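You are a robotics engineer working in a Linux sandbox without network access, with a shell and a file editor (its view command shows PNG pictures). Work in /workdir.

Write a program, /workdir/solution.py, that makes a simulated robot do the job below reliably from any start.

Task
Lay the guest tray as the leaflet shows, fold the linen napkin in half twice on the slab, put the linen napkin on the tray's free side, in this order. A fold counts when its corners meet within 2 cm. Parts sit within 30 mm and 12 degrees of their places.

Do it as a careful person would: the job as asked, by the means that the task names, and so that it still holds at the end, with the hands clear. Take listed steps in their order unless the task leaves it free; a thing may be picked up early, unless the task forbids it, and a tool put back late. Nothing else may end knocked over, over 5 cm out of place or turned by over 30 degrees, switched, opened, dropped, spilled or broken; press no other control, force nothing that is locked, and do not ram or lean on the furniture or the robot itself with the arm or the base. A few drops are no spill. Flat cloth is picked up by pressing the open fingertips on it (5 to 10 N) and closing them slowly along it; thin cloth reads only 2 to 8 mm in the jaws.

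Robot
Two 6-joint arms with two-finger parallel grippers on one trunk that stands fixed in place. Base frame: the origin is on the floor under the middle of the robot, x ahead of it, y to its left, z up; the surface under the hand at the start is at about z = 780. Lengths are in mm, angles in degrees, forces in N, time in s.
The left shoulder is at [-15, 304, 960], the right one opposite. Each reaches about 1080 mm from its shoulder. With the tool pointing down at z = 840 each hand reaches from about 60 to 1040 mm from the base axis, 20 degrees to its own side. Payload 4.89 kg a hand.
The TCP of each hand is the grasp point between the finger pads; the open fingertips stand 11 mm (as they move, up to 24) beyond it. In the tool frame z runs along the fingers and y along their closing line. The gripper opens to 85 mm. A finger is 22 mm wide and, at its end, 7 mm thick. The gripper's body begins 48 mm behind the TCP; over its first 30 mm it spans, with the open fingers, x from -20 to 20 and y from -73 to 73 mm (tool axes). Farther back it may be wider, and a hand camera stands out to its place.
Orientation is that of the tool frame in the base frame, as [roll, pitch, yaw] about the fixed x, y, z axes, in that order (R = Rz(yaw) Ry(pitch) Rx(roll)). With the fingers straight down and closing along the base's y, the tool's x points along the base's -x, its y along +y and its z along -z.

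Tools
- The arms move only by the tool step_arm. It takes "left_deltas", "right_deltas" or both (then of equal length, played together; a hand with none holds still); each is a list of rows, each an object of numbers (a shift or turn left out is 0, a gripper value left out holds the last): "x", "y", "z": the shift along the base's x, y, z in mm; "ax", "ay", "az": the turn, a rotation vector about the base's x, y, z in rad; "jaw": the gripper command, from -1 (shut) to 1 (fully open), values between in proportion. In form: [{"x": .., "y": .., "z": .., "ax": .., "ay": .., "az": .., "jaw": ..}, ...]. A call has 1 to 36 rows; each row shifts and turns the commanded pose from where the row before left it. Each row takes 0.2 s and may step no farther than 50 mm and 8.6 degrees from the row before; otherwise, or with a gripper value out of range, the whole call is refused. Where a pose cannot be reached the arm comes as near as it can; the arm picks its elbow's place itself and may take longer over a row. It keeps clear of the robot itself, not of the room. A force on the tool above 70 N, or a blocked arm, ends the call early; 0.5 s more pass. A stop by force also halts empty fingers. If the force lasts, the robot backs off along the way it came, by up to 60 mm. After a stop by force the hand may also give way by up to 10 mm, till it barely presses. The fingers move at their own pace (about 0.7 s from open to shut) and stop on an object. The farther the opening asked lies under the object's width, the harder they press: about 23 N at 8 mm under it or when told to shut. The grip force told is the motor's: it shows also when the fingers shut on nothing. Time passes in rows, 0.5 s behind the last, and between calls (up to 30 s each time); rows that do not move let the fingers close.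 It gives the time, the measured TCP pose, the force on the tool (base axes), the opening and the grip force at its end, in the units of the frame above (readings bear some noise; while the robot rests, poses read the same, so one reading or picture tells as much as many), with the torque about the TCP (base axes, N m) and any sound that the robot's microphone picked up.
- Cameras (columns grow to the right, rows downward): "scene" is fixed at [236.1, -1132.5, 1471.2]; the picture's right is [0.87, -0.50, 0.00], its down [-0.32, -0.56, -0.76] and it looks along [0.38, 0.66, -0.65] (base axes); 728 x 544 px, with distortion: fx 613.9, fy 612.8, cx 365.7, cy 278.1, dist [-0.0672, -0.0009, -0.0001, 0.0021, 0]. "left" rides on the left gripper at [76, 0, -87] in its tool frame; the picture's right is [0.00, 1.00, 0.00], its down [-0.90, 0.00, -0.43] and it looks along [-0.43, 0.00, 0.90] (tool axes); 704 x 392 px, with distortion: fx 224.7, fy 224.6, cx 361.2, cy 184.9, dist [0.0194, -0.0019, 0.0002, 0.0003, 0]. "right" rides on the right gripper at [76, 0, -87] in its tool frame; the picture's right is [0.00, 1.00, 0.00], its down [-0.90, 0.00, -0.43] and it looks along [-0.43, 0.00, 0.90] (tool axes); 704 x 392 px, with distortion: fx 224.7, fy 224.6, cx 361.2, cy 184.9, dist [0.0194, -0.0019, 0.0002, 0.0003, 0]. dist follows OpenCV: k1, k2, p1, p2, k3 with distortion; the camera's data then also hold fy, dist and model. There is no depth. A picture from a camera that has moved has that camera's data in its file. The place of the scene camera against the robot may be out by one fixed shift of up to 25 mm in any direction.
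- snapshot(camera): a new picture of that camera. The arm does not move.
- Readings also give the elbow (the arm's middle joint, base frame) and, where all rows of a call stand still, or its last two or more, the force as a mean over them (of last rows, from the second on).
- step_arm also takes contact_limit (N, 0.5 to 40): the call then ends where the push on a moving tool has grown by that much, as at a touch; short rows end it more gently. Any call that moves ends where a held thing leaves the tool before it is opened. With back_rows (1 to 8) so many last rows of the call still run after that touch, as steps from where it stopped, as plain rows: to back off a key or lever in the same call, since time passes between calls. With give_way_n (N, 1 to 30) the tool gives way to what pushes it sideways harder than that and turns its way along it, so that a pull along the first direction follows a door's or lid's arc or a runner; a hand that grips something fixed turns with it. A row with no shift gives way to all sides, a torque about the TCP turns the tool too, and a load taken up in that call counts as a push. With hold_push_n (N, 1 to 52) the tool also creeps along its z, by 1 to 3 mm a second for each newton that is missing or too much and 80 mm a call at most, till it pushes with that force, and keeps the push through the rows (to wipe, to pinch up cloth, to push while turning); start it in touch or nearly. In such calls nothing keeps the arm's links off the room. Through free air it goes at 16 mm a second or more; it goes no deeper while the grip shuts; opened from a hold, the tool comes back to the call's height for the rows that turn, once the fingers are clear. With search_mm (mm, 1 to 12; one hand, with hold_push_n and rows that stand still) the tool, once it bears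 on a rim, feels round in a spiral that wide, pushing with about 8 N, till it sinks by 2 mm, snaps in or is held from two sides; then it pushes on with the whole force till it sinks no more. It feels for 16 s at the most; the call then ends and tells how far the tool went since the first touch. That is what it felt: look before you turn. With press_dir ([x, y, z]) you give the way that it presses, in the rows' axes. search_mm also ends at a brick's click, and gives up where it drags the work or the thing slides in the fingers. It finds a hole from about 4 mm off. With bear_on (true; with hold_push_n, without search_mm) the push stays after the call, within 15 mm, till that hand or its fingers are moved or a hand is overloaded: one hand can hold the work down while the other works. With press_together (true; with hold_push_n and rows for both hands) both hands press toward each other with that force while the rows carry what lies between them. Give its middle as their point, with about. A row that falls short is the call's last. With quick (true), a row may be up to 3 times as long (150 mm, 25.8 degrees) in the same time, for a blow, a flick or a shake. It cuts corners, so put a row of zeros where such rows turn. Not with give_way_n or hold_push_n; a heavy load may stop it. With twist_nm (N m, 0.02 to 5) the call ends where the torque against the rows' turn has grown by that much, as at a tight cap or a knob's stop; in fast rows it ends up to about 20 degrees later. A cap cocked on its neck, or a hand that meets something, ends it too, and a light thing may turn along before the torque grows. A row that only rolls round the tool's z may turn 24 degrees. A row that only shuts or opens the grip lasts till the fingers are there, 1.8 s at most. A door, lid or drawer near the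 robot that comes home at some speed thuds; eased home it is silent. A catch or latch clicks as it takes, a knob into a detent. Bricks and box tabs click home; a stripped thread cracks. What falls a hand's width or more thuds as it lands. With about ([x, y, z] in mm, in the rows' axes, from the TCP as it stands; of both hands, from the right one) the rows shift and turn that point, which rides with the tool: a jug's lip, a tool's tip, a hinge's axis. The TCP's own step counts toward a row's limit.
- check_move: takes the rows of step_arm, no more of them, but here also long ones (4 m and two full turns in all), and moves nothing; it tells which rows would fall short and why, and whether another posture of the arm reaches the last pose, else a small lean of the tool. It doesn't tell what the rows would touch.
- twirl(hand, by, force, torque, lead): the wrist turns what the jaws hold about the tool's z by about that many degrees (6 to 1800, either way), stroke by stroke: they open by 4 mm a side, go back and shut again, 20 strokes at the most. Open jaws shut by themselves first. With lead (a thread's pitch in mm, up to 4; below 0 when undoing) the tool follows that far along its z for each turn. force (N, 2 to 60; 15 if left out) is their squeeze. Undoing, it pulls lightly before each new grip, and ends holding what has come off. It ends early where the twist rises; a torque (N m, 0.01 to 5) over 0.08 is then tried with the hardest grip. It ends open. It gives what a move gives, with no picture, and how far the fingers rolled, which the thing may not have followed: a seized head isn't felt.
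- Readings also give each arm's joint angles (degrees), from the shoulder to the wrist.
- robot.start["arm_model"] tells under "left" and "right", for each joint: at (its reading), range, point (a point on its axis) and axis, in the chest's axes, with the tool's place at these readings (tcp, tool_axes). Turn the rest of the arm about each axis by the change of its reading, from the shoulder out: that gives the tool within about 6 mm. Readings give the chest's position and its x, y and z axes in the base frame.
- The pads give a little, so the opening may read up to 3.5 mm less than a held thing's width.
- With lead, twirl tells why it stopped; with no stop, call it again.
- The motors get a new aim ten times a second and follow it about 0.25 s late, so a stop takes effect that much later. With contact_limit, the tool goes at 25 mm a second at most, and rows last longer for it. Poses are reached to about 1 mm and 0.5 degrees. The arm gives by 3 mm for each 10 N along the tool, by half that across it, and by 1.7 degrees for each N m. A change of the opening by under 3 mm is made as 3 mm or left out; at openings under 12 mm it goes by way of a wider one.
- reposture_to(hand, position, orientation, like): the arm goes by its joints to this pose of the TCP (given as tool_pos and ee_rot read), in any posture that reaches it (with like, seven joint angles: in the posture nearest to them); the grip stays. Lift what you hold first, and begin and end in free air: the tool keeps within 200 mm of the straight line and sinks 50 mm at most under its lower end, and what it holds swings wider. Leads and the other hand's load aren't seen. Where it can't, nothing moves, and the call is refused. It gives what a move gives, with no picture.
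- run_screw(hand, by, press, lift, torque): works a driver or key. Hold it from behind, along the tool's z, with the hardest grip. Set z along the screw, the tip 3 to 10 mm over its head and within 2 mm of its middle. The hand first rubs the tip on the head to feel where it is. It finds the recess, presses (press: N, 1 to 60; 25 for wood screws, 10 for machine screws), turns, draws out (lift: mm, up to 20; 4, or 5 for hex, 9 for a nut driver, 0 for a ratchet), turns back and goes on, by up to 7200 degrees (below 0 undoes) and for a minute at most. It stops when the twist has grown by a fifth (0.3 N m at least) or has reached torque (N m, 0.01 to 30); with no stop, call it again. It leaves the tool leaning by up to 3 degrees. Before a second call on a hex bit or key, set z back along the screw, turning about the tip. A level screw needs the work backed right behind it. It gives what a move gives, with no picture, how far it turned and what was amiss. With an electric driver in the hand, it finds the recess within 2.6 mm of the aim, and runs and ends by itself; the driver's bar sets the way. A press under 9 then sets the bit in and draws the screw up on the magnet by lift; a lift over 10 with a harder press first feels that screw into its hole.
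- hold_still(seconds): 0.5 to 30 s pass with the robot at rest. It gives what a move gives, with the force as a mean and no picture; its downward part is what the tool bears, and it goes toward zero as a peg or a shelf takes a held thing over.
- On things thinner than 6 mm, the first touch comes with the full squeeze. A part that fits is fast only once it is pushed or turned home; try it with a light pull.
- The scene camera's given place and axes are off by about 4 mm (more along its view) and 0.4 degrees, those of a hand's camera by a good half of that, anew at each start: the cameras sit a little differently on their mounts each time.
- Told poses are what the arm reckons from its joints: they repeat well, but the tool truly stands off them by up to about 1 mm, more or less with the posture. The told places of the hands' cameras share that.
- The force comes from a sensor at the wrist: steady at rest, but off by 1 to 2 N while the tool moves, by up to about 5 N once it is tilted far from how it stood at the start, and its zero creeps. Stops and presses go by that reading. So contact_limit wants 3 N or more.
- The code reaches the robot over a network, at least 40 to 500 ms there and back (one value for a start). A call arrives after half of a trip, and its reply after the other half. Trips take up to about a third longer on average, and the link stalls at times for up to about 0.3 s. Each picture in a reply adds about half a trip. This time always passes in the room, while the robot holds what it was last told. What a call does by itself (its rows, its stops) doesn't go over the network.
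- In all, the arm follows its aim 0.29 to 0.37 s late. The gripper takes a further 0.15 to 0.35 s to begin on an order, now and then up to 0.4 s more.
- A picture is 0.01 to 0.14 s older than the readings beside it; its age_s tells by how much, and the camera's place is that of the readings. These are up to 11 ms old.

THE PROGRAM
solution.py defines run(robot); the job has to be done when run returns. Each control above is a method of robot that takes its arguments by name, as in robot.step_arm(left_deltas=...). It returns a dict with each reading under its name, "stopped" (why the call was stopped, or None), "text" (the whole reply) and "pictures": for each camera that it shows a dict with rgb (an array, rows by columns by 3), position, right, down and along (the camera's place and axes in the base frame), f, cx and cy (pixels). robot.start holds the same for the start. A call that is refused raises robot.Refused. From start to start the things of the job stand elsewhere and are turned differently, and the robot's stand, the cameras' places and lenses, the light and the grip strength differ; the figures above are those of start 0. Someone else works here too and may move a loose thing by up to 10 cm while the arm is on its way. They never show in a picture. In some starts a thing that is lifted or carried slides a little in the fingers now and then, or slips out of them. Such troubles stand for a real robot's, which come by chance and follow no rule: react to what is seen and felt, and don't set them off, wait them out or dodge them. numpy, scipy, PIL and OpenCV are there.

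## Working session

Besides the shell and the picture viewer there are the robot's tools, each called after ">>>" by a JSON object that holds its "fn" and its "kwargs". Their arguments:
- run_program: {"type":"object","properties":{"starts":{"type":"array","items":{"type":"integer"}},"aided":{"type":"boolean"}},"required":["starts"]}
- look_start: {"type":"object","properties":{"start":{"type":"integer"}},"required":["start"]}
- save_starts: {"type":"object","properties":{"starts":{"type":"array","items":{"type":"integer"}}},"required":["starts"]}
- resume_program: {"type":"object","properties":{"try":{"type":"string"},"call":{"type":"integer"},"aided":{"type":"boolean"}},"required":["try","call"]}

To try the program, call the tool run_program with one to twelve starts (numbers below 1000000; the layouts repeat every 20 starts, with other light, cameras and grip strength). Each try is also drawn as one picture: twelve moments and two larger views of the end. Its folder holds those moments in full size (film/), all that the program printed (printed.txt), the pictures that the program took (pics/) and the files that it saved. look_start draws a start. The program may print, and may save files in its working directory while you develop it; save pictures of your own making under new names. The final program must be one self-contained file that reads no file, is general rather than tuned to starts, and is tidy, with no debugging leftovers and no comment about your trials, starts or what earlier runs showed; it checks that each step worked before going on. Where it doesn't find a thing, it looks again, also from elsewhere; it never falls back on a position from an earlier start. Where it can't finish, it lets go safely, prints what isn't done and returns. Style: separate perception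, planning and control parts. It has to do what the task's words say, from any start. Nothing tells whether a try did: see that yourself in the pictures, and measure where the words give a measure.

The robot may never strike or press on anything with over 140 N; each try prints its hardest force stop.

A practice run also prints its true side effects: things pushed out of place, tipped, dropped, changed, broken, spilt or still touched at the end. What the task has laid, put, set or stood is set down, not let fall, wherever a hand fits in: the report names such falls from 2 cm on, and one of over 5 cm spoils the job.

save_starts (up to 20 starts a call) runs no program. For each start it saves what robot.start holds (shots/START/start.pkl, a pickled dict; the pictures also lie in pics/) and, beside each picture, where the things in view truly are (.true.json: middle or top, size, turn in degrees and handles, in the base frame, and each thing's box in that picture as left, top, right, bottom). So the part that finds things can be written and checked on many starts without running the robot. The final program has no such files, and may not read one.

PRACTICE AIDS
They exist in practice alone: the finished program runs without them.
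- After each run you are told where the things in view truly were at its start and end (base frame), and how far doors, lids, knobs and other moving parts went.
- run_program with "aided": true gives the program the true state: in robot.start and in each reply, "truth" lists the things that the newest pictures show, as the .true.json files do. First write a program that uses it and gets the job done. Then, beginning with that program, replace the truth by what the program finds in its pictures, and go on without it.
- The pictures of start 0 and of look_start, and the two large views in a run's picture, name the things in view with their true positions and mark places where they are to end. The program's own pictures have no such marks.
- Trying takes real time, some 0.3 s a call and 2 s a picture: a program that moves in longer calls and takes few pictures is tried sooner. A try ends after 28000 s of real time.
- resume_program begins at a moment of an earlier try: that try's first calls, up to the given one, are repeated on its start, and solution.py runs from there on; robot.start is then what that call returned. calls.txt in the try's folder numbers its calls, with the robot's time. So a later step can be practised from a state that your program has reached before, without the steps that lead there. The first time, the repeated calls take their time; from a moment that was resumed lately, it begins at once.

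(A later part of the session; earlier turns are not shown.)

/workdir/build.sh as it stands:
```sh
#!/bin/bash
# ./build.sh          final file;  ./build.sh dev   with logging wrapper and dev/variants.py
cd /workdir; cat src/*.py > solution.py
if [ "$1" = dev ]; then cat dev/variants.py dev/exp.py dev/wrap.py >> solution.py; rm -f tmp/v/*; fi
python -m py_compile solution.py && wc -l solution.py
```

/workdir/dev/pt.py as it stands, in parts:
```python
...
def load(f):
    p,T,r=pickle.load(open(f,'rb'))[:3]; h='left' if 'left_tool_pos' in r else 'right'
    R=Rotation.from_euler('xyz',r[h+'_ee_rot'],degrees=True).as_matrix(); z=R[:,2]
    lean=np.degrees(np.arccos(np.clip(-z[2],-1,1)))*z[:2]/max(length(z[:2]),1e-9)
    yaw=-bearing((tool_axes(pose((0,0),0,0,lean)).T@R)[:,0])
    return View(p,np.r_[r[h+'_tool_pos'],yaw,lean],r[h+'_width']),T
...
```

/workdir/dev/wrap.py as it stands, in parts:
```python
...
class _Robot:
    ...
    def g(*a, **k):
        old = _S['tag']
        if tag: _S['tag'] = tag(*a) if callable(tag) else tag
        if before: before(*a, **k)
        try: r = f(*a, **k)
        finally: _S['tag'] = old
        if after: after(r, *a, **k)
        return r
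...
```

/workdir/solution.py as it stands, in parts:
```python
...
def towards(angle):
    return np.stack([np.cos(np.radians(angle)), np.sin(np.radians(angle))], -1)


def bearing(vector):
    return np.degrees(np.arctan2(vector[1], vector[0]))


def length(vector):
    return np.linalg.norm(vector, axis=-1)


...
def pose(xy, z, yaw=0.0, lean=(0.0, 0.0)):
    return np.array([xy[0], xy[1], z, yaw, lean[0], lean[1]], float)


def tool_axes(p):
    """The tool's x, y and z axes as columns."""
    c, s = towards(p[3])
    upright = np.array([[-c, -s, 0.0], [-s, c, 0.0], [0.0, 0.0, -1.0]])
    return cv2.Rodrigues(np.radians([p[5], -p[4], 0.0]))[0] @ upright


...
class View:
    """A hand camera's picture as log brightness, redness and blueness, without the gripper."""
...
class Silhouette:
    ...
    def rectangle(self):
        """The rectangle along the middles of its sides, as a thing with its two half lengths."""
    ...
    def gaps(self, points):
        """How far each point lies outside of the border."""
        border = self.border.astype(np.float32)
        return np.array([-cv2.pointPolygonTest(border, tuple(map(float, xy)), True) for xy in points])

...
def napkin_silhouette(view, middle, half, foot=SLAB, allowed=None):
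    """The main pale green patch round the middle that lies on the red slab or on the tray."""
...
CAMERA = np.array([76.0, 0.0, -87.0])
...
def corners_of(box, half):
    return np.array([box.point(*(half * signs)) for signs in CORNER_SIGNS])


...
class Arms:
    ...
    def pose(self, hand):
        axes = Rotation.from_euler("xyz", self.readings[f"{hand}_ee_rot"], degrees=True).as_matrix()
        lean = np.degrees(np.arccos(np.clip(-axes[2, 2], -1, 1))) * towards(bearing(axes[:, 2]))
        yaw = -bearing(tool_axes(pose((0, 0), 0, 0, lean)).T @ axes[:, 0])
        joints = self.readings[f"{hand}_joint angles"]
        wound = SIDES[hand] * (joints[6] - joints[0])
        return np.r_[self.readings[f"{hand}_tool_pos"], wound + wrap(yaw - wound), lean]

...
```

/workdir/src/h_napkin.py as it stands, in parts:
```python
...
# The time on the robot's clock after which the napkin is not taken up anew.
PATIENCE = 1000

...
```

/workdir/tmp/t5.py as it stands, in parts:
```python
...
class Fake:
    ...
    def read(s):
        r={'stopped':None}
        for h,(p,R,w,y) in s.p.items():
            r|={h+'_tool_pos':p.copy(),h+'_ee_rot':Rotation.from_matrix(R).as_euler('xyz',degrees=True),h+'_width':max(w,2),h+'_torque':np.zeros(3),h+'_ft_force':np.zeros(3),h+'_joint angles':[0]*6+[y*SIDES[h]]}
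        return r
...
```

>>> {"fn": "run_program", "kwargs": {"starts": [154,155,156,157,158,159,160,161,162,163,164,165]}}

```text
start 154: the program ran to its end; ended at 1026 s after 397 calls; force stops 0; side effects: none; picture: runs/082_start154/film.png
truly, at the start (base frame, mm): guest tray middle [442.0, -304.0, 792.0], turned -95.0 degrees; teacup middle [629.0, -612.0, 811.0], turned -171.0 degrees; teacup middle [569.0, 33.0, 811.0], turned 89.0 degrees; creamer middle [676.0, -427.0, 813.0], turned -93.0 degrees; tea saucer middle [393.0, 28.0, 791.0], turned -168.0 degrees; wrapped tea cake middle [669.0, -317.0, 791.0], turned -74.0 degrees; wrapped rice cake middle [651.0, -230.0, 791.0], turned -105.0 degrees; linen napkin middle [400.0, -723.0, 796.0], its own corners [[408.0, -714.0, 780.0], [394.0, -804.0, 781.0], [443.0, -699.0, 817.0], [447.0, -589.0, 781.0]], 25% lying open; slab top [770.0, -200.0, 780.0], turned -90.0 degrees; tray's free side top [401.0, -215.0, 782.0], turned -95.0 degrees; tower post middle [530.0, -940.0, 894.0], turned -90.0 degrees; tower post middle [530.0, -995.0, 894.0], turned -90.0 degrees; filter stone middle [420.0, -970.0, 799.0], turned -90.0 degrees
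truly, at the end (base frame, mm): guest tray middle [442.0, -304.0, 792.0], turned -95.0 degrees; teacup middle [524.0, -329.0, 814.0], turned 87.0 degrees; teacup middle [537.0, -202.0, 814.0], turned 88.0 degrees; creamer middle [520.0, -438.0, 816.0], turned -97.0 degrees; tea saucer middle [381.0, -387.0, 794.0], turned -169.0 degrees; wrapped tea cake middle [382.0, -387.0, 800.0], turned -95.0 degrees; wrapped rice cake middle [383.0, -390.0, 822.0], turned -95.0 degrees; linen napkin middle [594.0, 157.0, 786.0], its own corners [[456.0, 32.0, 781.0], [522.0, 272.0, 791.0], [648.0, 252.0, 784.0], [716.0, 73.0, 781.0]], 67% lying open; slab top [770.0, -200.0, 780.0], turned -90.0 degrees; tray's free side top [401.0, -215.0, 782.0], turned -95.0 degrees; large cup middle [589.0, 508.0, 814.0], turned 58.0 degrees
Stopped: the napkin does not lie open. Not done: folding the napkin and putting it on the tray; the last check of the tray.

start 155: the program ran to its end; ended at 1051 s after 455 calls; force stops 0; side effects: none; picture: runs/082_start155/film.png
truly, at the start (base frame, mm): guest tray middle [450.0, -360.0, 792.0], turned -90.0 degrees; teacup middle [662.0, -660.0, 811.0], turned -167.0 degrees; teacup middle [606.0, -30.0, 811.0], turned -50.0 degrees; creamer middle [664.0, -523.0, 813.0], turned -103.0 degrees; tea saucer middle [404.0, 18.0, 791.0], turned -155.0 degrees; wrapped tea cake middle [641.0, -431.0, 791.0], turned -78.0 degrees; wrapped rice cake middle [648.0, -305.0, 791.0], turned -65.0 degrees; linen napkin middle [384.0, -791.0, 795.0], its own corners [[404.0, -777.0, 781.0], [395.0, -880.0, 793.0], [427.0, -880.0, 781.0], [414.0, -658.0, 781.0]], 29% lying open; slab top [770.0, -250.0, 780.0], turned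 -90.0 degrees; tray's free side top [402.0, -275.0, 782.0], turned -90.0 degrees
truly, at the end (base frame, mm): guest tray middle [450.0, -360.0, 792.0], turned -90.0 degrees; teacup middle [532.0, -382.0, 814.0], turned 91.0 degrees; teacup middle [534.0, -253.0, 814.0], turned 91.0 degrees; creamer middle [536.0, -489.0, 816.0], turned -93.0 degrees; tea saucer middle [393.0, -448.0, 794.0], turned -155.0 degrees; wrapped tea cake middle [391.0, -448.0, 800.0], turned -90.0 degrees; wrapped rice cake middle [391.0, -450.0, 822.0], turned -90.0 degrees; linen napkin middle [405.0, 24.0, 785.0], its own corners [[463.0, 76.0, 781.0], [486.0, 79.0, 789.0], [479.0, 92.0, 788.0], [451.0, 94.0, 781.0]], 29% lying open; tray's free side top [402.0, -275.0, 782.0], turned -90.0 degrees; large cup middle [589.0, 458.0, 814.0], turned 58.0 degrees
Stopped: the napkin does not lie open. Not done: folding the napkin and putting it on the tray; the last check of the tray.

start 156: the program ran to its end; ended at 912 s after 391 calls; force stops 0; side effects: none; picture: runs/082_start156/film.png
truly, at the start (base frame, mm): guest tray middle [579.0, -305.0, 792.0], turned -91.0 degrees; teacup middle [774.0, -620.0, 811.0], turned -161.0 degrees; teacup middle [734.0, -8.0, 811.0], turned -90.0 degrees; creamer middle [784.0, -424.0, 813.0], turned -85.0 degrees; tea saucer middle [514.0, 51.0, 791.0], turned -159.0 degrees; wrapped tea cake middle [771.0, -321.0, 791.0], turned -89.0 degrees; wrapped rice cake middle [788.0, -247.0, 791.0], turned -109.0 degrees; linen napkin middle [582.0, -690.0, 795.0], its own corners [[603.0, -702.0, 781.0], [565.0, -776.0, 781.0], [703.0, -705.0, 781.0], [608.0, -558.0, 781.0]], 30% lying open; slab top [920.0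, -200.0, 780.0], turned -90.0 degrees; tray's free side top [532.0, -219.0, 782.0], turned -91.0 degrees
truly, at the end (base frame, mm): guest tray middle [579.0, -305.0, 792.0], turned -91.0 degrees; teacup middle [663.0, -327.0, 814.0], turned 90.0 degrees; teacup middle [665.0, -199.0, 814.0], turned 86.0 degrees; creamer middle [663.0, -434.0, 816.0], turned -92.0 degrees; tea saucer middle [520.0, -386.0, 794.0], turned -158.0 degrees; wrapped tea cake middle [524.0, -386.0, 801.0], turned -91.0 degrees; wrapped rice cake middle [525.0, -385.0, 823.0], turned -92.0 degrees; linen napkin middle [530.0, -218.0, 786.0], its own corners [[478.0, -147.0, 788.0], [467.0, -153.0, 784.0], [474.0, -142.0, 784.0], [475.0, -144.0, 787.0]], 26% lying open; tray's free side top [532.0, -219.0, 782.0], turned -91.0 degrees; large cup middle [739.0, 508.0, 814.0], turned 58.0 degrees

start 157: the program ran to its end; ended at 1136 s after 477 calls; force stops 0; side effects: none; picture: runs/082_start157/film.png
truly, at the start (base frame, mm): guest tray middle [517.0, -289.0, 792.0], turned 90.0 degrees; teacup middle [792.0, -575.0, 811.0], turned -169.0 degrees; teacup middle [664.0, 25.0, 811.0], turned 172.0 degrees; creamer middle [755.0, -437.0, 813.0], turned -102.0 degrees; tea saucer middle [456.0, 57.0, 791.0], turned 4.0 degrees; wrapped tea cake middle [749.0, -360.0, 791.0], turned -85.0 degrees; wrapped rice cake middle [750.0, -235.0, 791.0], turned -124.0 degrees; linen napkin middle [532.0, -724.0, 795.0], its own corners [[559.0, -722.0, 781.0], [536.0, -809.0, 781.0], [528.0, -675.0, 804.0], [583.0, -598.0, 781.0]], 23% lying open; slab top [870.0, -200.0, 780.0], turned -90.0 degrees; tray's free side top [565.0, -373.0, 782.0], turned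 90.0 degrees
truly, at the end (base frame, mm): guest tray middle [517.0, -290.0, 792.0], turned 90.0 degrees; teacup middle [600.0, -309.0, 814.0], turned 91.0 degrees; teacup middle [600.0, -181.0, 814.0], turned 91.0 degrees; creamer middle [604.0, -416.0, 816.0], turned -93.0 degrees; tea saucer middle [463.0, -378.0, 794.0], turned 3.0 degrees; wrapped tea cake middle [464.0, -377.0, 800.0], turned -90.0 degrees; wrapped rice cake middle [464.0, -377.0, 822.0], turned -90.0 degrees; linen napkin middle [462.0, -196.0, 787.0], its own corners [[521.0, -139.0, 794.0], [508.0, -129.0, 786.0], [520.0, -120.0, 785.0], [521.0, -130.0, 784.0]], 25% lying open; slab top [870.0, -200.0, 780.0], turned -90.0 degrees; tray's free side top [468.0, -205.0, 782.0], turned -90.0 degrees; large cup middle [689.0, 508.0, 814.0], turned 58.0 degrees
Stopped: the napkin does not lie open. Not done: folding the napkin and putting it on the tray; the last check of the tray.

start 158: the program ran to its end; ended at 1068 s after 378 calls; force stops 0; side effects: none; picture: runs/082_start158/film.png
truly, at the start (base frame, mm): guest tray middle [550.0, -410.0, 792.0], turned -90.0 degrees; teacup middle [736.0, -693.0, 811.0], turned 4.0 degrees; teacup middle [691.0, -99.0, 811.0], turned 88.0 degrees; creamer middle [781.0, -527.0, 813.0], turned -98.0 degrees; tea saucer middle [512.0, -33.0, 791.0], turned 64.0 degrees; wrapped tea cake middle [742.0, -445.0, 791.0], turned -99.0 degrees; wrapped rice cake middle [750.0, -350.0, 791.0], turned -87.0 degrees; linen napkin middle [466.0, -808.0, 797.0], its own corners [[482.0, -803.0, 781.0], [461.0, -896.0, 807.0], [534.0, -883.0, 802.0], [496.0, -676.0, 781.0]], 31% lying open; slab top [870.0, -300.0, 780.0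], turned -90.0 degrees; tray's free side top [502.0, -325.0, 782.0], turned -90.0 degrees
truly, at the end (base frame, mm): guest tray middle [550.0, -410.0, 792.0], turned -90.0 degrees; teacup middle [633.0, -431.0, 814.0], turned 93.0 degrees; teacup middle [634.0, -302.0, 814.0], turned 92.0 degrees; creamer middle [633.0, -542.0, 816.0], turned -93.0 degrees; tea saucer middle [495.0, -497.0, 794.0], turned 63.0 degrees; wrapped tea cake middle [499.0, -496.0, 801.0], turned -91.0 degrees; wrapped rice cake middle [498.0, -496.0, 823.0], turned -91.0 degrees; linen napkin middle [588.0, 56.0, 782.0], its own corners [[537.0, -69.0, 784.0], [511.0, 171.0, 786.0], [686.0, 209.0, 789.0], [725.0, -47.0, 782.0]], 83% lying open; slab top [870.0, -300.0, 780.0], turned -90.0 degrees; tray's free side top [502.0, -325.0, 782.0], turned -90.0 degrees; large cup middle [689.0, 408.0, 814.0], turned 58.0 degrees
Stopped: the napkin does not lie open. Not done: folding the napkin and putting it on the tray; the last check of the tray.

start 159: the program ran to its end; ended at 1022 s after 434 calls; force stops 0; side effects: none; picture: runs/082_start159/film.png
truly, at the start (base frame, mm): guest tray middle [559.0, -271.0, 792.0], turned -92.0 degrees; teacup middle [816.0, -636.0, 811.0], turned 23.0 degrees; teacup middle [675.0, 36.0, 811.0], turned 7.0 degrees; creamer middle [760.0, -450.0, 813.0], turned -90.0 degrees; tea saucer middle [503.0, 74.0, 791.0], turned 9.0 degrees; wrapped tea cake middle [765.0, -357.0, 791.0], turned -67.0 degrees; wrapped rice cake middle [758.0, -216.0, 791.0], turned -84.0 degrees; linen napkin middle [463.0, -717.0, 797.0], its own corners [[480.0, -715.0, 781.0], [433.0, -794.0, 781.0], [509.0, -808.0, 781.0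], [509.0, -584.0, 782.0]], 33% lying open; slab top [870.0, -200.0, 780.0], turned -90.0 degrees; tray's free side top [514.0, -185.0, 782.0], turned -92.0 degrees; tower post middle [630.0, -940.0, 894.0], turned -90.0 degrees
truly, at the end (base frame, mm): guest tray middle [559.0, -271.0, 792.0], turned -92.0 degrees; teacup middle [642.0, -294.0, 814.0], turned 92.0 degrees; teacup middle [646.0, -166.0, 814.0], turned 91.0 degrees; creamer middle [648.0, -397.0, 816.0], turned -95.0 degrees; tea saucer middle [504.0, -358.0, 794.0], turned 8.0 degrees; wrapped tea cake middle [505.0, -358.0, 800.0], turned -92.0 degrees; wrapped rice cake middle [504.0, -355.0, 822.0], turned -92.0 degrees; linen napkin middle [598.0, 194.0, 783.0], its own corners [[475.0, 75.0, 805.0], [505.0, 287.0, 781.0], [736.0, 322.0, 781.0], [718.0, 68.0, 802.0]], 92% lying open; slab top [870.0, -200.0, 780.0], turned -90.0 degrees; tray's free side top [514.0, -185.0, 782.0], turned -92.0 degrees; large cup middle [689.0, 508.0, 814.0], turned 58.0 degrees
Stopped: the napkin does not lie open. Not done: folding the napkin and putting it on the tray; the last check of the tray.

start 160: the program ran to its end; ended at 828 s after 344 calls; force stops 0; side effects: none; picture: runs/082_start160/film.png
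truly, at the start (base frame, mm): guest tray middle [595.0, -399.0, 792.0], turned -89.0 degrees; teacup middle [866.0, -662.0, 811.0], turned 13.0 degrees; teacup middle [725.0, -78.0, 811.0], turned 131.0 degrees; creamer middle [806.0, -544.0, 813.0], turned -88.0 degrees; tea saucer middle [544.0, -22.0, 791.0], turned -5.0 degrees; wrapped tea cake middle [799.0, -426.0, 791.0], turned -103.0 degrees; wrapped rice cake middle [805.0, -322.0, 791.0], turned -96.0 degrees; linen napkin middle [557.0, -848.0, 799.0], its own corners [[562.0, -821.0, 781.0], [519.0, -916.0, 781.0], [532.0, -849.0, 837.0], [575.0, -723.0, 781.0]], 25% lying open; slab top [920.0, -300.0, 780.0], turned -90.0 degrees; tray's free side top [546.0, -315.0, 782.0], turned -89.0 degrees
truly, at the end (base frame, mm): guest tray middle [595.0, -399.0, 792.0], turned -89.0 degrees; teacup middle [679.0, -418.0, 814.0], turned 95.0 degrees; teacup middle [679.0, -290.0, 814.0], turned 90.0 degrees; creamer middle [685.0, -523.0, 816.0], turned -90.0 degrees; tea saucer middle [544.0, -487.0, 794.0], turned -4.0 degrees; wrapped tea cake middle [543.0, -487.0, 800.0], turned -90.0 degrees; wrapped rice cake middle [544.0, -486.0, 822.0], turned -90.0 degrees; linen napkin middle [544.0, -314.0, 787.0], its own corners [[608.0, -255.0, 784.0], [588.0, -263.0, 789.0], [605.0, -244.0, 784.0], [608.0, -251.0, 793.0]], 25% lying open; slab top [920.0, -300.0, 780.0], turned -90.0 degrees; tray's free side top [547.0, -315.0, 782.0], turned -89.0 degrees

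start 161: the program ran to its end; ended at 1027 s after 436 calls; force stops 0; side effects: none; picture: runs/082_start161/film.png
truly, at the start (base frame, mm): guest tray middle [400.0, -260.0, 792.0], turned -90.0 degrees; teacup middle [610.0, -557.0, 811.0], turned 80.0 degrees; teacup middle [548.0, 42.0, 811.0], turned 100.0 degrees; creamer middle [621.0, -401.0, 813.0], turned -82.0 degrees; tea saucer middle [361.0, 76.0, 791.0], turned -130.0 degrees; wrapped tea cake middle [595.0, -328.0, 791.0], turned -93.0 degrees; wrapped rice cake middle [603.0, -183.0, 791.0], turned -99.0 degrees; linen napkin middle [341.0, -626.0, 797.0], its own corners [[355.0, -608.0, 781.0], [284.0, -697.0, 781.0], [418.0, -725.0, 781.0], [394.0, -507.0, 781.0]], 34% lying open; slab top [720.0, -150.0, 780.0], turned -90.0 degrees; tray's free side top [352.0, -175.0, 782.0], turned -90.0 degrees; tower post middle [480.0, -890.0, 894.0], turned -90.0 degrees; tower post middle [480.0, -945.0, 894.0], turned -90.0 degrees; filter stone middle [370.0, -920.0, 799.0], turned -90.0 degrees; leaf chamber middle [480.0, -1015.0, 828.0], turned -90.0 degrees; parts block middle [480.0, -1000.0, 797.0], turned -90.0 degrees; tank lid middle [285.0, -965.0, 796.0], turned -90.0 degrees
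truly, at the end (base frame, mm): guest tray middle [400.0, -260.0, 792.0], turned -90.0 degrees; teacup middle [484.0, -280.0, 814.0], turned 93.0 degrees; teacup middle [484.0, -153.0, 814.0], turned 91.0 degrees; creamer middle [488.0, -390.0, 816.0], turned -89.0 degrees; tea saucer middle [346.0, -348.0, 794.0], turned -130.0 degrees; wrapped tea cake middle [346.0, -348.0, 800.0], turned -90.0 degrees; wrapped rice cake middle [350.0, -348.0, 822.0], turned -91.0 degrees; linen napkin middle [568.0, 194.0, 783.0], its own corners [[458.0, 297.0, 785.0], [573.0, 83.0, 781.0], [556.0, 44.0, 783.0], [467.0, 293.0, 783.0]], 49% lying open; slab top [720.0, -150.0, 780.0], turned -90.0 degrees; tray's free side top [352.0, -175.0, 782.0], turned -90.0 degrees; large cup middle [539.0, 558.0, 814.0], turned 58.0 degrees; tower post middle [480.0, -890.0, 894.0], turned -90.0 degrees
Stopped: the napkin does not lie open. Not done: folding the napkin and putting it on the tray; the last check of the tray.

start 162: the program ran to its end; ended at 1022 s after 419 calls; force stops 0; side effects: none; picture: runs/082_start162/film.png
truly, at the start (base frame, mm): guest tray middle [437.0, -347.0, 792.0], turned -90.0 degrees; teacup middle [696.0, -632.0, 811.0], turned -34.0 degrees; teacup middle [569.0, -28.0, 811.0], turned -29.0 degrees; creamer middle [690.0, -482.0, 813.0], turned -109.0 degrees; tea saucer middle [395.0, 29.0, 791.0], turned -94.0 degrees; wrapped tea cake middle [663.0, -391.0, 791.0], turned -94.0 degrees; wrapped rice cake middle [654.0, -300.0, 791.0], turned -98.0 degrees; linen napkin middle [330.0, -763.0, 796.0], its own corners [[367.0, -757.0, 781.0], [330.0, -845.0, 781.0], [382.0, -753.0, 801.0], [352.0, -623.0,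 781.0]], 27% lying open; slab top [770.0, -250.0, 780.0], turned -90.0 degrees; tray's free side top [390.0, -262.0, 782.0], turned -90.0 degrees; leaflet middle [874.0, -268.0, 913.0], turned -95.0 degrees
truly, at the end (base frame, mm): guest tray middle [437.0, -347.0, 792.0], turned -90.0 degrees; teacup middle [519.0, -366.0, 814.0], turned 89.0 degrees; teacup middle [523.0, -238.0, 814.0], turned 91.0 degrees; creamer middle [523.0, -474.0, 816.0], turned -93.0 degrees; tea saucer middle [380.0, -432.0, 794.0], turned -93.0 degrees; wrapped tea cake middle [381.0, -433.0, 800.0], turned -91.0 degrees; wrapped rice cake middle [381.0, -433.0, 822.0], turned -90.0 degrees; linen napkin middle [508.0, 138.0, 788.0], its own corners [[431.0, 264.0, 789.0], [511.0, 93.0, 787.0], [590.0, 136.0, 781.0], [439.0, 224.0, 781.0]], 38% lying open; slab top [770.0, -250.0, 780.0], turned -90.0 degrees; tray's free side top [390.0, -262.0, 782.0], turned -90.0 degrees; large cup middle [589.0, 458.0, 814.0], turned 58.0 degrees
Stopped: the napkin does not lie open. Not done: folding the napkin and putting it on the tray; the last check of the tray.

start 163: the program ran to its end; ended at 538 s after 247 calls; force stops 0; side effects: none; picture: runs/082_start163/film.png
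truly, at the start (base frame, mm): guest tray middle [500.0, -210.0, 792.0], turned -90.0 degrees; teacup middle [754.0, -524.0, 811.0], turned -20.0 degrees; teacup middle [637.0, 139.0, 811.0], turned -175.0 degrees; creamer middle [724.0, -338.0, 813.0], turned -72.0 degrees; tea saucer middle [464.0, 150.0, 791.0], turned -92.0 degrees; wrapped tea cake middle [693.0, -261.0, 791.0], turned -104.0 degrees; wrapped rice cake middle [705.0, -176.0, 791.0], turned -112.0 degrees; linen napkin middle [424.0, -621.0, 797.0], its own corners [[438.0, -617.0, 781.0], [397.0, -699.0, 781.0], [471.0, -711.0, 781.0], [480.0, -490.0, 781.0]], 34% lying open; slab top [820.0, -100.0, 780.0], turned -90.0 degrees; tray's free side top [452.0, -125.0, 782.0], turned -90.0 degrees; leaflet middle [881.0, -160.0, 913.0], turned -88.0 degrees
truly, at the end (base frame, mm): guest tray middle [500.0, -210.0, 792.0], turned -90.0 degrees; teacup middle [583.0, -229.0, 814.0], turned 93.0 degrees; teacup middle [580.0, -99.0, 814.0], turned 95.0 degrees; creamer middle [588.0, -336.0, 816.0], turned -87.0 degrees; tea saucer middle [445.0, -298.0, 794.0], turned -93.0 degrees; wrapped tea cake middle [446.0, -298.0, 800.0], turned -90.0 degrees; wrapped rice cake middle [447.0, -297.0, 822.0], turned -90.0 degrees; linen napkin middle [453.0, -121.0, 786.0], its own corners [[516.0, -52.0, 784.0], [510.0, -55.0, 784.0], [518.0, -57.0, 786.0], [516.0, -53.0, 785.0]], 26% lying open; slab top [820.0, -100.0, 780.0], turned -90.0 degrees; tray's free side top [452.0, -125.0, 782.0], turned -90.0 degrees; large cup middle [639.0, 608.0, 814.0], turned 58.0 degrees; tower post middle [580.0, -840.0, 894.0], turned -90.0 degrees

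start 164: the program ran to its end; ended at 1017 s after 415 calls; force stops 0; side effects: none; picture: runs/082_start164/film.png
truly, at the start (base frame, mm): guest tray middle [600.0, -310.0, 792.0], turned -90.0 degrees; teacup middle [964.0, -635.0, 811.0], turned -98.0 degrees; teacup middle [727.0, 27.0, 811.0], turned -90.0 degrees; creamer middle [807.0, -465.0, 813.0], turned -87.0 degrees; tea saucer middle [507.0, 23.0, 791.0], turned 76.0 degrees; wrapped tea cake middle [803.0, -374.0, 791.0], turned -97.0 degrees; wrapped rice cake middle [788.0, -227.0, 791.0], turned -79.0 degrees; linen napkin middle [516.0, -715.0, 796.0], its own corners [[529.0, -703.0, 781.0], [525.0, -795.0, 807.0], [572.0, -795.0, 781.0], [539.0, -576.0, 781.0]], 31% lying open; slab top [920.0, -200.0, 780.0], turned -90.0 degrees; tray's free side top [552.0, -225.0, 782.0], turned -90.0 degrees
truly, at the end (base frame, mm): guest tray middle [600.0, -310.0, 792.0], turned -90.0 degrees; teacup middle [686.0, -328.0, 814.0], turned 84.0 degrees; teacup middle [685.0, -202.0, 814.0], turned 88.0 degrees; creamer middle [687.0, -437.0, 816.0], turned -96.0 degrees; tea saucer middle [547.0, -399.0, 794.0], turned 76.0 degrees; wrapped tea cake middle [545.0, -398.0, 800.0], turned -91.0 degrees; wrapped rice cake middle [545.0, -397.0, 822.0], turned -90.0 degrees; linen napkin middle [624.0, 148.0, 785.0], its own corners [[769.0, 28.0, 781.0], [510.0, 17.0, 788.0], [500.0, 276.0, 783.0], [699.0, 238.0, 781.0]], 73% lying open; slab top [920.0, -200.0, 780.0], turned -90.0 degrees; tray's free side top [552.0, -225.0, 782.0], turned -90.0 degrees; large cup middle [739.0, 508.0, 814.0], turned 58.0 degrees
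Stopped: the napkin does not lie open. Not done: folding the napkin and putting it on the tray; the last check of the tray.

start 165: the program ran to its end; ended at 691 s after 306 calls; force stops 0; side effects: none; picture: runs/082_start165/film.png
truly, at the start (base frame, mm): guest tray middle [555.0, -353.0, 792.0], turned -91.0 degrees; teacup middle [736.0, -694.0, 811.0], turned -115.0 degrees; teacup middle [686.0, -26.0, 811.0], turned 2.0 degrees; creamer middle [785.0, -504.0, 813.0], turned -97.0 degrees; tea saucer middle [486.0, -14.0, 791.0], turned -114.0 degrees; wrapped tea cake middle [767.0, -378.0, 791.0], turned -93.0 degrees; wrapped rice cake middle [764.0, -277.0, 791.0], turned -95.0 degrees; linen napkin middle [503.0, -721.0, 797.0], its own corners [[513.0, -721.0, 781.0], [463.0, -800.0, 781.0], [494.0, -710.0, 828.0], [557.0, -595.0, 781.0]], 27% lying open; slab top [870.0, -250.0, 780.0], turned -90.0 degrees; tray's free side top [509.0, -267.0, 782.0], turned -91.0 degrees
truly, at the end (base frame, mm): guest tray middle [555.0, -353.0, 792.0], turned -91.0 degrees; teacup middle [637.0, -375.0, 814.0], turned 84.0 degrees; teacup middle [641.0, -249.0, 814.0], turned 90.0 degrees; creamer middle [639.0, -483.0, 816.0], turned -96.0 degrees; tea saucer middle [495.0, -440.0, 794.0], turned -111.0 degrees; wrapped tea cake middle [495.0, -440.0, 800.0], turned -92.0 degrees; wrapped rice cake middle [496.0, -440.0, 822.0], turned -92.0 degrees; linen napkin middle [506.0, -265.0, 787.0], its own corners [[447.0, -200.0, 784.0], [459.0, -209.0, 784.0], [444.0, -197.0, 784.0], [447.0, -198.0, 789.0]], 25% lying open; slab top [870.0, -250.0, 780.0], turned -90.0 degrees; tray's free side top [509.0, -267.0, 782.0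], turned -91.0 degrees
```

```bash
cd /workdir
python - <<'E'
import numpy as np
C={156:[[478,-147,788],[467,-153,784],[474,-142,784],[475,-144,787]],157:[[521,-139,794],[508,-129,786],[520,-120,785],[521,-130,784]],160:[[608,-255,784],[588,-263,789],[605,-244,784],[608,-251,793]],163:[[516,-52,784],[510,-55,784],[518,-57,786],[516,-53,785]],165:[[447,-200,784],[459,-209,784],[444,-197,784],[447,-198,789]],155:[[463,76,781],[486,79,789],[479,92,788],[451,94,781]]}
for k,c in C.items():
    c=np.array(c,float); print(k,'widest corner pair',np.linalg.norm(c[:,None]-c,axis=-1).max().round(1))
E
ls runs/082_start154/pics | head -4; for s in 154 155 156 157 158 159 160 161 162 163 164 165; do echo -n "$s:$(ls runs/082_start$s/pics/*.png | wc -l) "; done; echo; cut -c1-400 runs/082_start154/pics/$(ls runs/082_start154/pics | grep json | tail -1) | tr -d ' \n' | cut -c1-500; echo; sed -n '/^class View/,/def colours/p' src/b_perception.py | head -30
```

```text
156 widest corner pair 13.2
157 widest corner pair 21.0
160 widest corner pair 26.0
163 widest corner pair 8.5
165 widest corner pair 19.2
155 widest corner pair 38.9
000_left.json
000_left.png
000_right.json
000_right.png
154:74 155:89 156:88 157:93 158:73 159:78 160:73 161:82 162:76 163:65 164:73 165:78 
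{"position":[473.8,153.7,1178.8],"right":[-0.004,1.0,0.0028],"down":[0.9019,0.0024,0.4319],"along":[0.4319,0.0042,-0.9019],"f":224.7,"cx":361.2,"cy":184.9,"fy":224.6,"dist":[0.0194,-0.0019,0.0002,0.0003,0],"model":"radial","age_s":0.029}

class View:
    """A hand camera's picture as log brightness, redness and blueness, without the gripper."""

    def __init__(self, picture, hand_pose, opening, offset=(0, 0, 0)):
        self.picture = picture
        self.position = np.float32(picture["position"] - tool_axes(hand_pose) @ offset)
        self.axes = np.array([picture["right"], picture["down"], picture["along"]], np.float32).T
        r, g, b = cv2.split(np.log(cv2.GaussianBlur(picture["rgb"].astype(np.float32), (0, 0), 0.8) + 5))
        seen = np.ones_like(g)
        tip, half = finger_reach(opening), opening / 2
        finger = [(12, half - 1, tip + 2), (12, half + 10, tip + 2), (12, half - 1, tip - 40),
                  (21, half + 32, tip - 42), (21, 74, -70), (21, half, -60)]
        parts = [[(sx * x, sy * y, z) for x, y, z in finger for sx in (-1, 1)] for sy in (-1, 1)]
        for part in parts + [list(product((-24, 24), (-40, 40), (-46, -70)))]:
            corners = self.pixels(hand_pose[:3] + np.array(part) @ tool_axes(hand_pose).T)
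            cv2.fillConvexPoly(seen, cv2.convexHull(corners.astype(np.int32)), 0)
        self.channels = cv2.merge([g, r - g, b - g, cv2.erode(seen, np.ones((7, 7)))])

    def pixels(self, points):
        p = self.picture
        x, y, depth = np.moveaxis((points.astype(np.float32) - self.position) @ self.axes, -1, 0)
        x, y = (np.where(depth > 1, np.clip(a / np.maximum(depth, 1), -2.5, 2.5), 2.5) for a in (x, y))
        k1, k2, p1, p2, k3 = map(float, p["dist"])
        r2 = x * x + y * y
        scale = 1 + r2 * (k1 + r2 * (k2 + r2 * k3))
        column = p["f"] * (x * scale + 2 * p1 * x * y + p2 * (r2 + 2 * x * x)) + p["cx"]
        row = p["fy"] * (y * scale + p1 * (r2 + 2 * y * y) + 2 * p2 * x * y) + p["cy"]
        return np.stack([column, row], -1).astype(np.float32)

    def colours(self, points):
```

View /workdir/runs/082_start163/film.png

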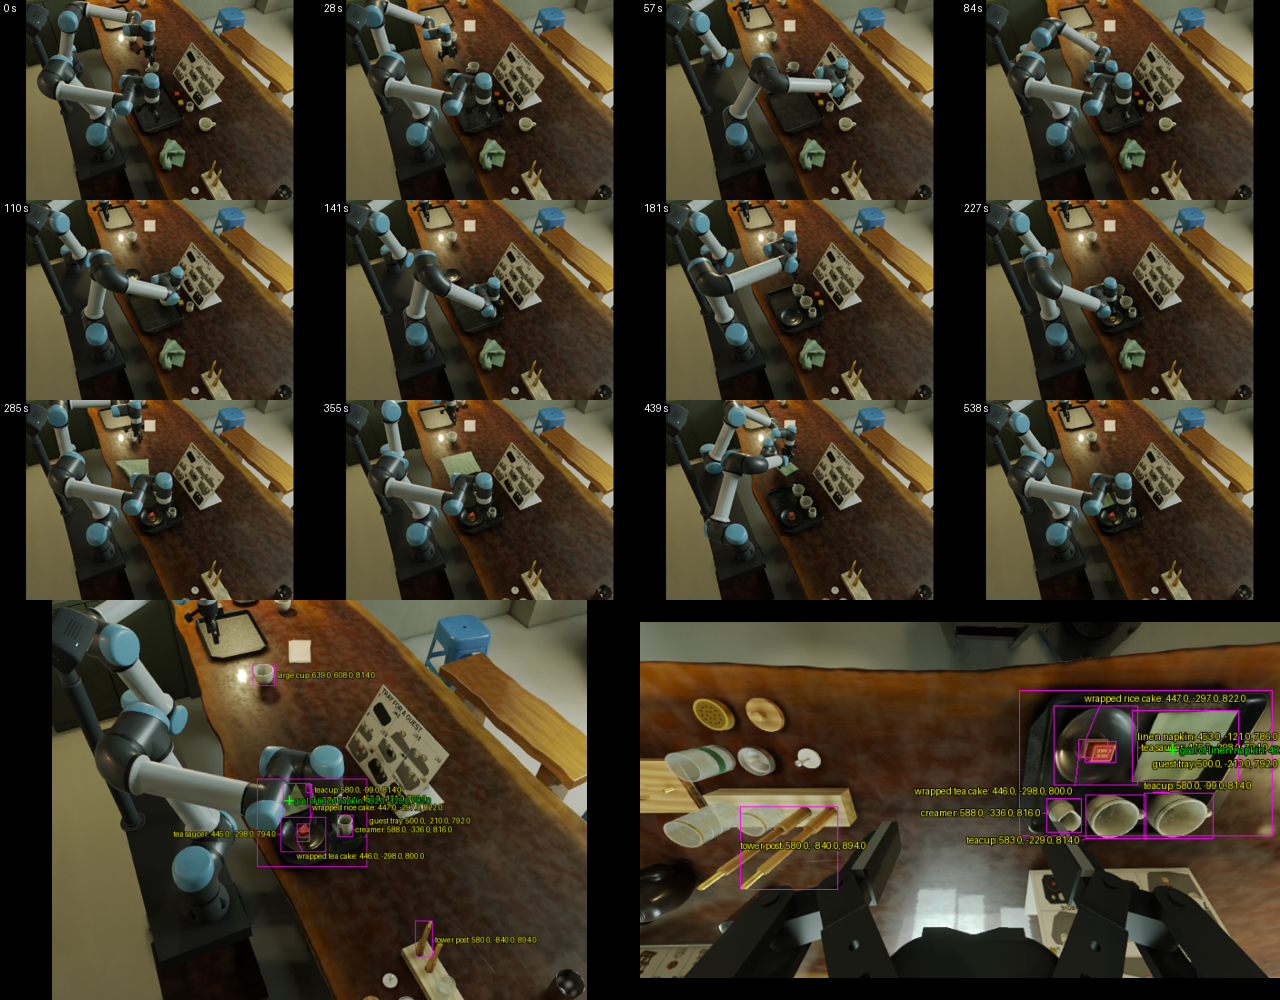

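```bash
cd /workdir && cat > tmp/t54.py <<'E'
import sys,glob,json,cv2,numpy as np
exec(open('solution.py').read())
T=np.array([[0,1,0],[-.9019,0,-.4319],[-.4319,0,.9019]]).T
for s in sys.argv[1:]:
    o=[]
    for f in sorted(glob.glob(f'runs/082_start{s}/pics/*.json'))[38:]:
        p=json.load(open(f))
        if 'scene' in f: continue
        R=np.array([p['right'],p['down'],p['along']]).T@T.T; pos=np.array(p['position'])
        lean=np.degrees(np.arccos(np.clip(-R[2,2],-1,1)))*towards(bearing(R[:,2])); yaw=-bearing(tool_axes(pose((0,0),0,0,lean)).T@R[:,0])
        hp=np.r_[pos-R@CAMERA,yaw,lean]; d=R@[-.17,0,1]; xy=(pos+d*(780-pos[2])/d[2])[:2]
        p['rgb']=cv2.imread(f[:-4]+'png')[:,:,::-1]
        try:
            seen=napkin_silhouette(View(p,hp,85),xy,300)
            if not seen or length(seen.centre-xy)>130 or seen.green<1200: continue
            b,h=seen.rectangle(); g=seen.gaps(corners_of(b,h)).max(); a=seen.area/275**2
            o.append(f'{a*100:.0f}'+(f'g{g:.0f}' if a>.86 or g<12 else '')+('T' if seen.centre[1]<-120 and g<12 else ''))
        except Exception as e: pass
    print(s,' '.join(o),flush=True)
E
timeout 120 python tmp/t54.py 154 155 157 158 > tmp/o1 & timeout 120 python tmp/t54.py 159 161 162 164 > tmp/o2; wait; cat tmp/o1 tmp/o2
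```

```text
154 24 70 91g3 74g5 91g27 91g27 92g7 90g16 92g10 94g7 93g7 93g6 48g7 48g8 48g6 26g4 26g4 26 40 40 43 44 39 65
155 28 60 70 73 83 94g13 96g6 97g4 97g4 97g4 49g9 49g9 49g9 49g8 49g8 26g4 26g5 45 45 36 42 42 89g27 92g8 93g3 94g8 94g2 94g2 94g2 94g3 94g3 49g3 49g3 49g4 49g5 29
157 23g9T 56 68 68 90g17 91g11 93g10 94g10 94g9 97g13 98g26 94g13 96g4 96g4 96g3 96g4 49g7 49g6 49g6 49g7 49g8 28g10 41 68 69 90g24 92g16 92g15 92g16 93g8 93g9 93g8 93g9 49g5 49g5 49g5 49g5 49g5 26g3 26g4
158 30 51 75g9 85 94g6 96g5 97g5 96g5 97g6 51g7 51g6 51g7 51g7 32 51 73 85 85 93g37 94g34 81 84g8
159 31g11T 61 72 79 79 92g22 92g22 96g17 96g15 96g15 78 79 91g10 94g7 93g10 93g10 93g9 49g5 49g6 49g5 48g5 27g8 42 42 42 36 38 57 57 87g33 91g33 92g33
161 32 53 78 93g15 95g5 95g5 95g5 95g5 95g6 95g6 49g5 49g3 49g4 25g9 51 68 87g31 89g31 94g31 76 79 93g20 94g20 94g10 95g8 95g9 94g9 95g9 49g11
162 25g12T 52 91g16 94g4 93g5 93g5 48g4 48g4 48g4 26g5 40 38 32 32 52 80 89g15 92g8 92g5 92g5 92g4 48g6 47g5 48g5 26g7 36 36
164 30 61 93g17 95g8 95g8 95g8 95g7 48g3 48g3 48g2 27g8 46 47 45 34 36 42 42 41 42 43 43 32 44 41 42 70
```

```bash
cd /workdir && sed -i 's/^PATIENCE = 1000/PATIENCE = 4500/' src/h_napkin.py && ./build.sh && diff tmp/solution_082.py solution.py; python -c "
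import runpy; g=runpy.run_path('solution.py'); print(callable(g['run']), g['PATIENCE'])"; grep -nE "truth|pickle|[^_]open\(|imread|imwrite" solution.py
```

```text
1671 solution.py
1337c1337
< PATIENCE = 1000
---
> PATIENCE = 4500
True 4500
```

```bash
cd /workdir && python3 -c "import ast,sys; src=open('solution.py').read(); ast.parse(src); print('lines', src.count(chr(10)))" && python3 -c "import solution; print('imports ok', callable(solution.run))"; grep -n "PATIENCE" solution.py; grep -nE "open\(|np\.load|pickle|imread|imwrite|truth" solution.py | head
```

```text
lines 1671
imports ok True
1337:PATIENCE = 4500
1551:            if self.arms.readings["clock"] > PATIENCE:
1497:            if not self.lies_open() or self.blunt_corners(28):
1520:    def lies_open(self):
1538:        return (self.lies_open() and plan_turning_over(self.seen, *plan)
1547:            if on_bench and self.lies_open():
1554:            drape, was_open = self.next_drape(by_two_tips, doubled), self.lies_open()
1557:            if was_open and not self.lies_open():
```

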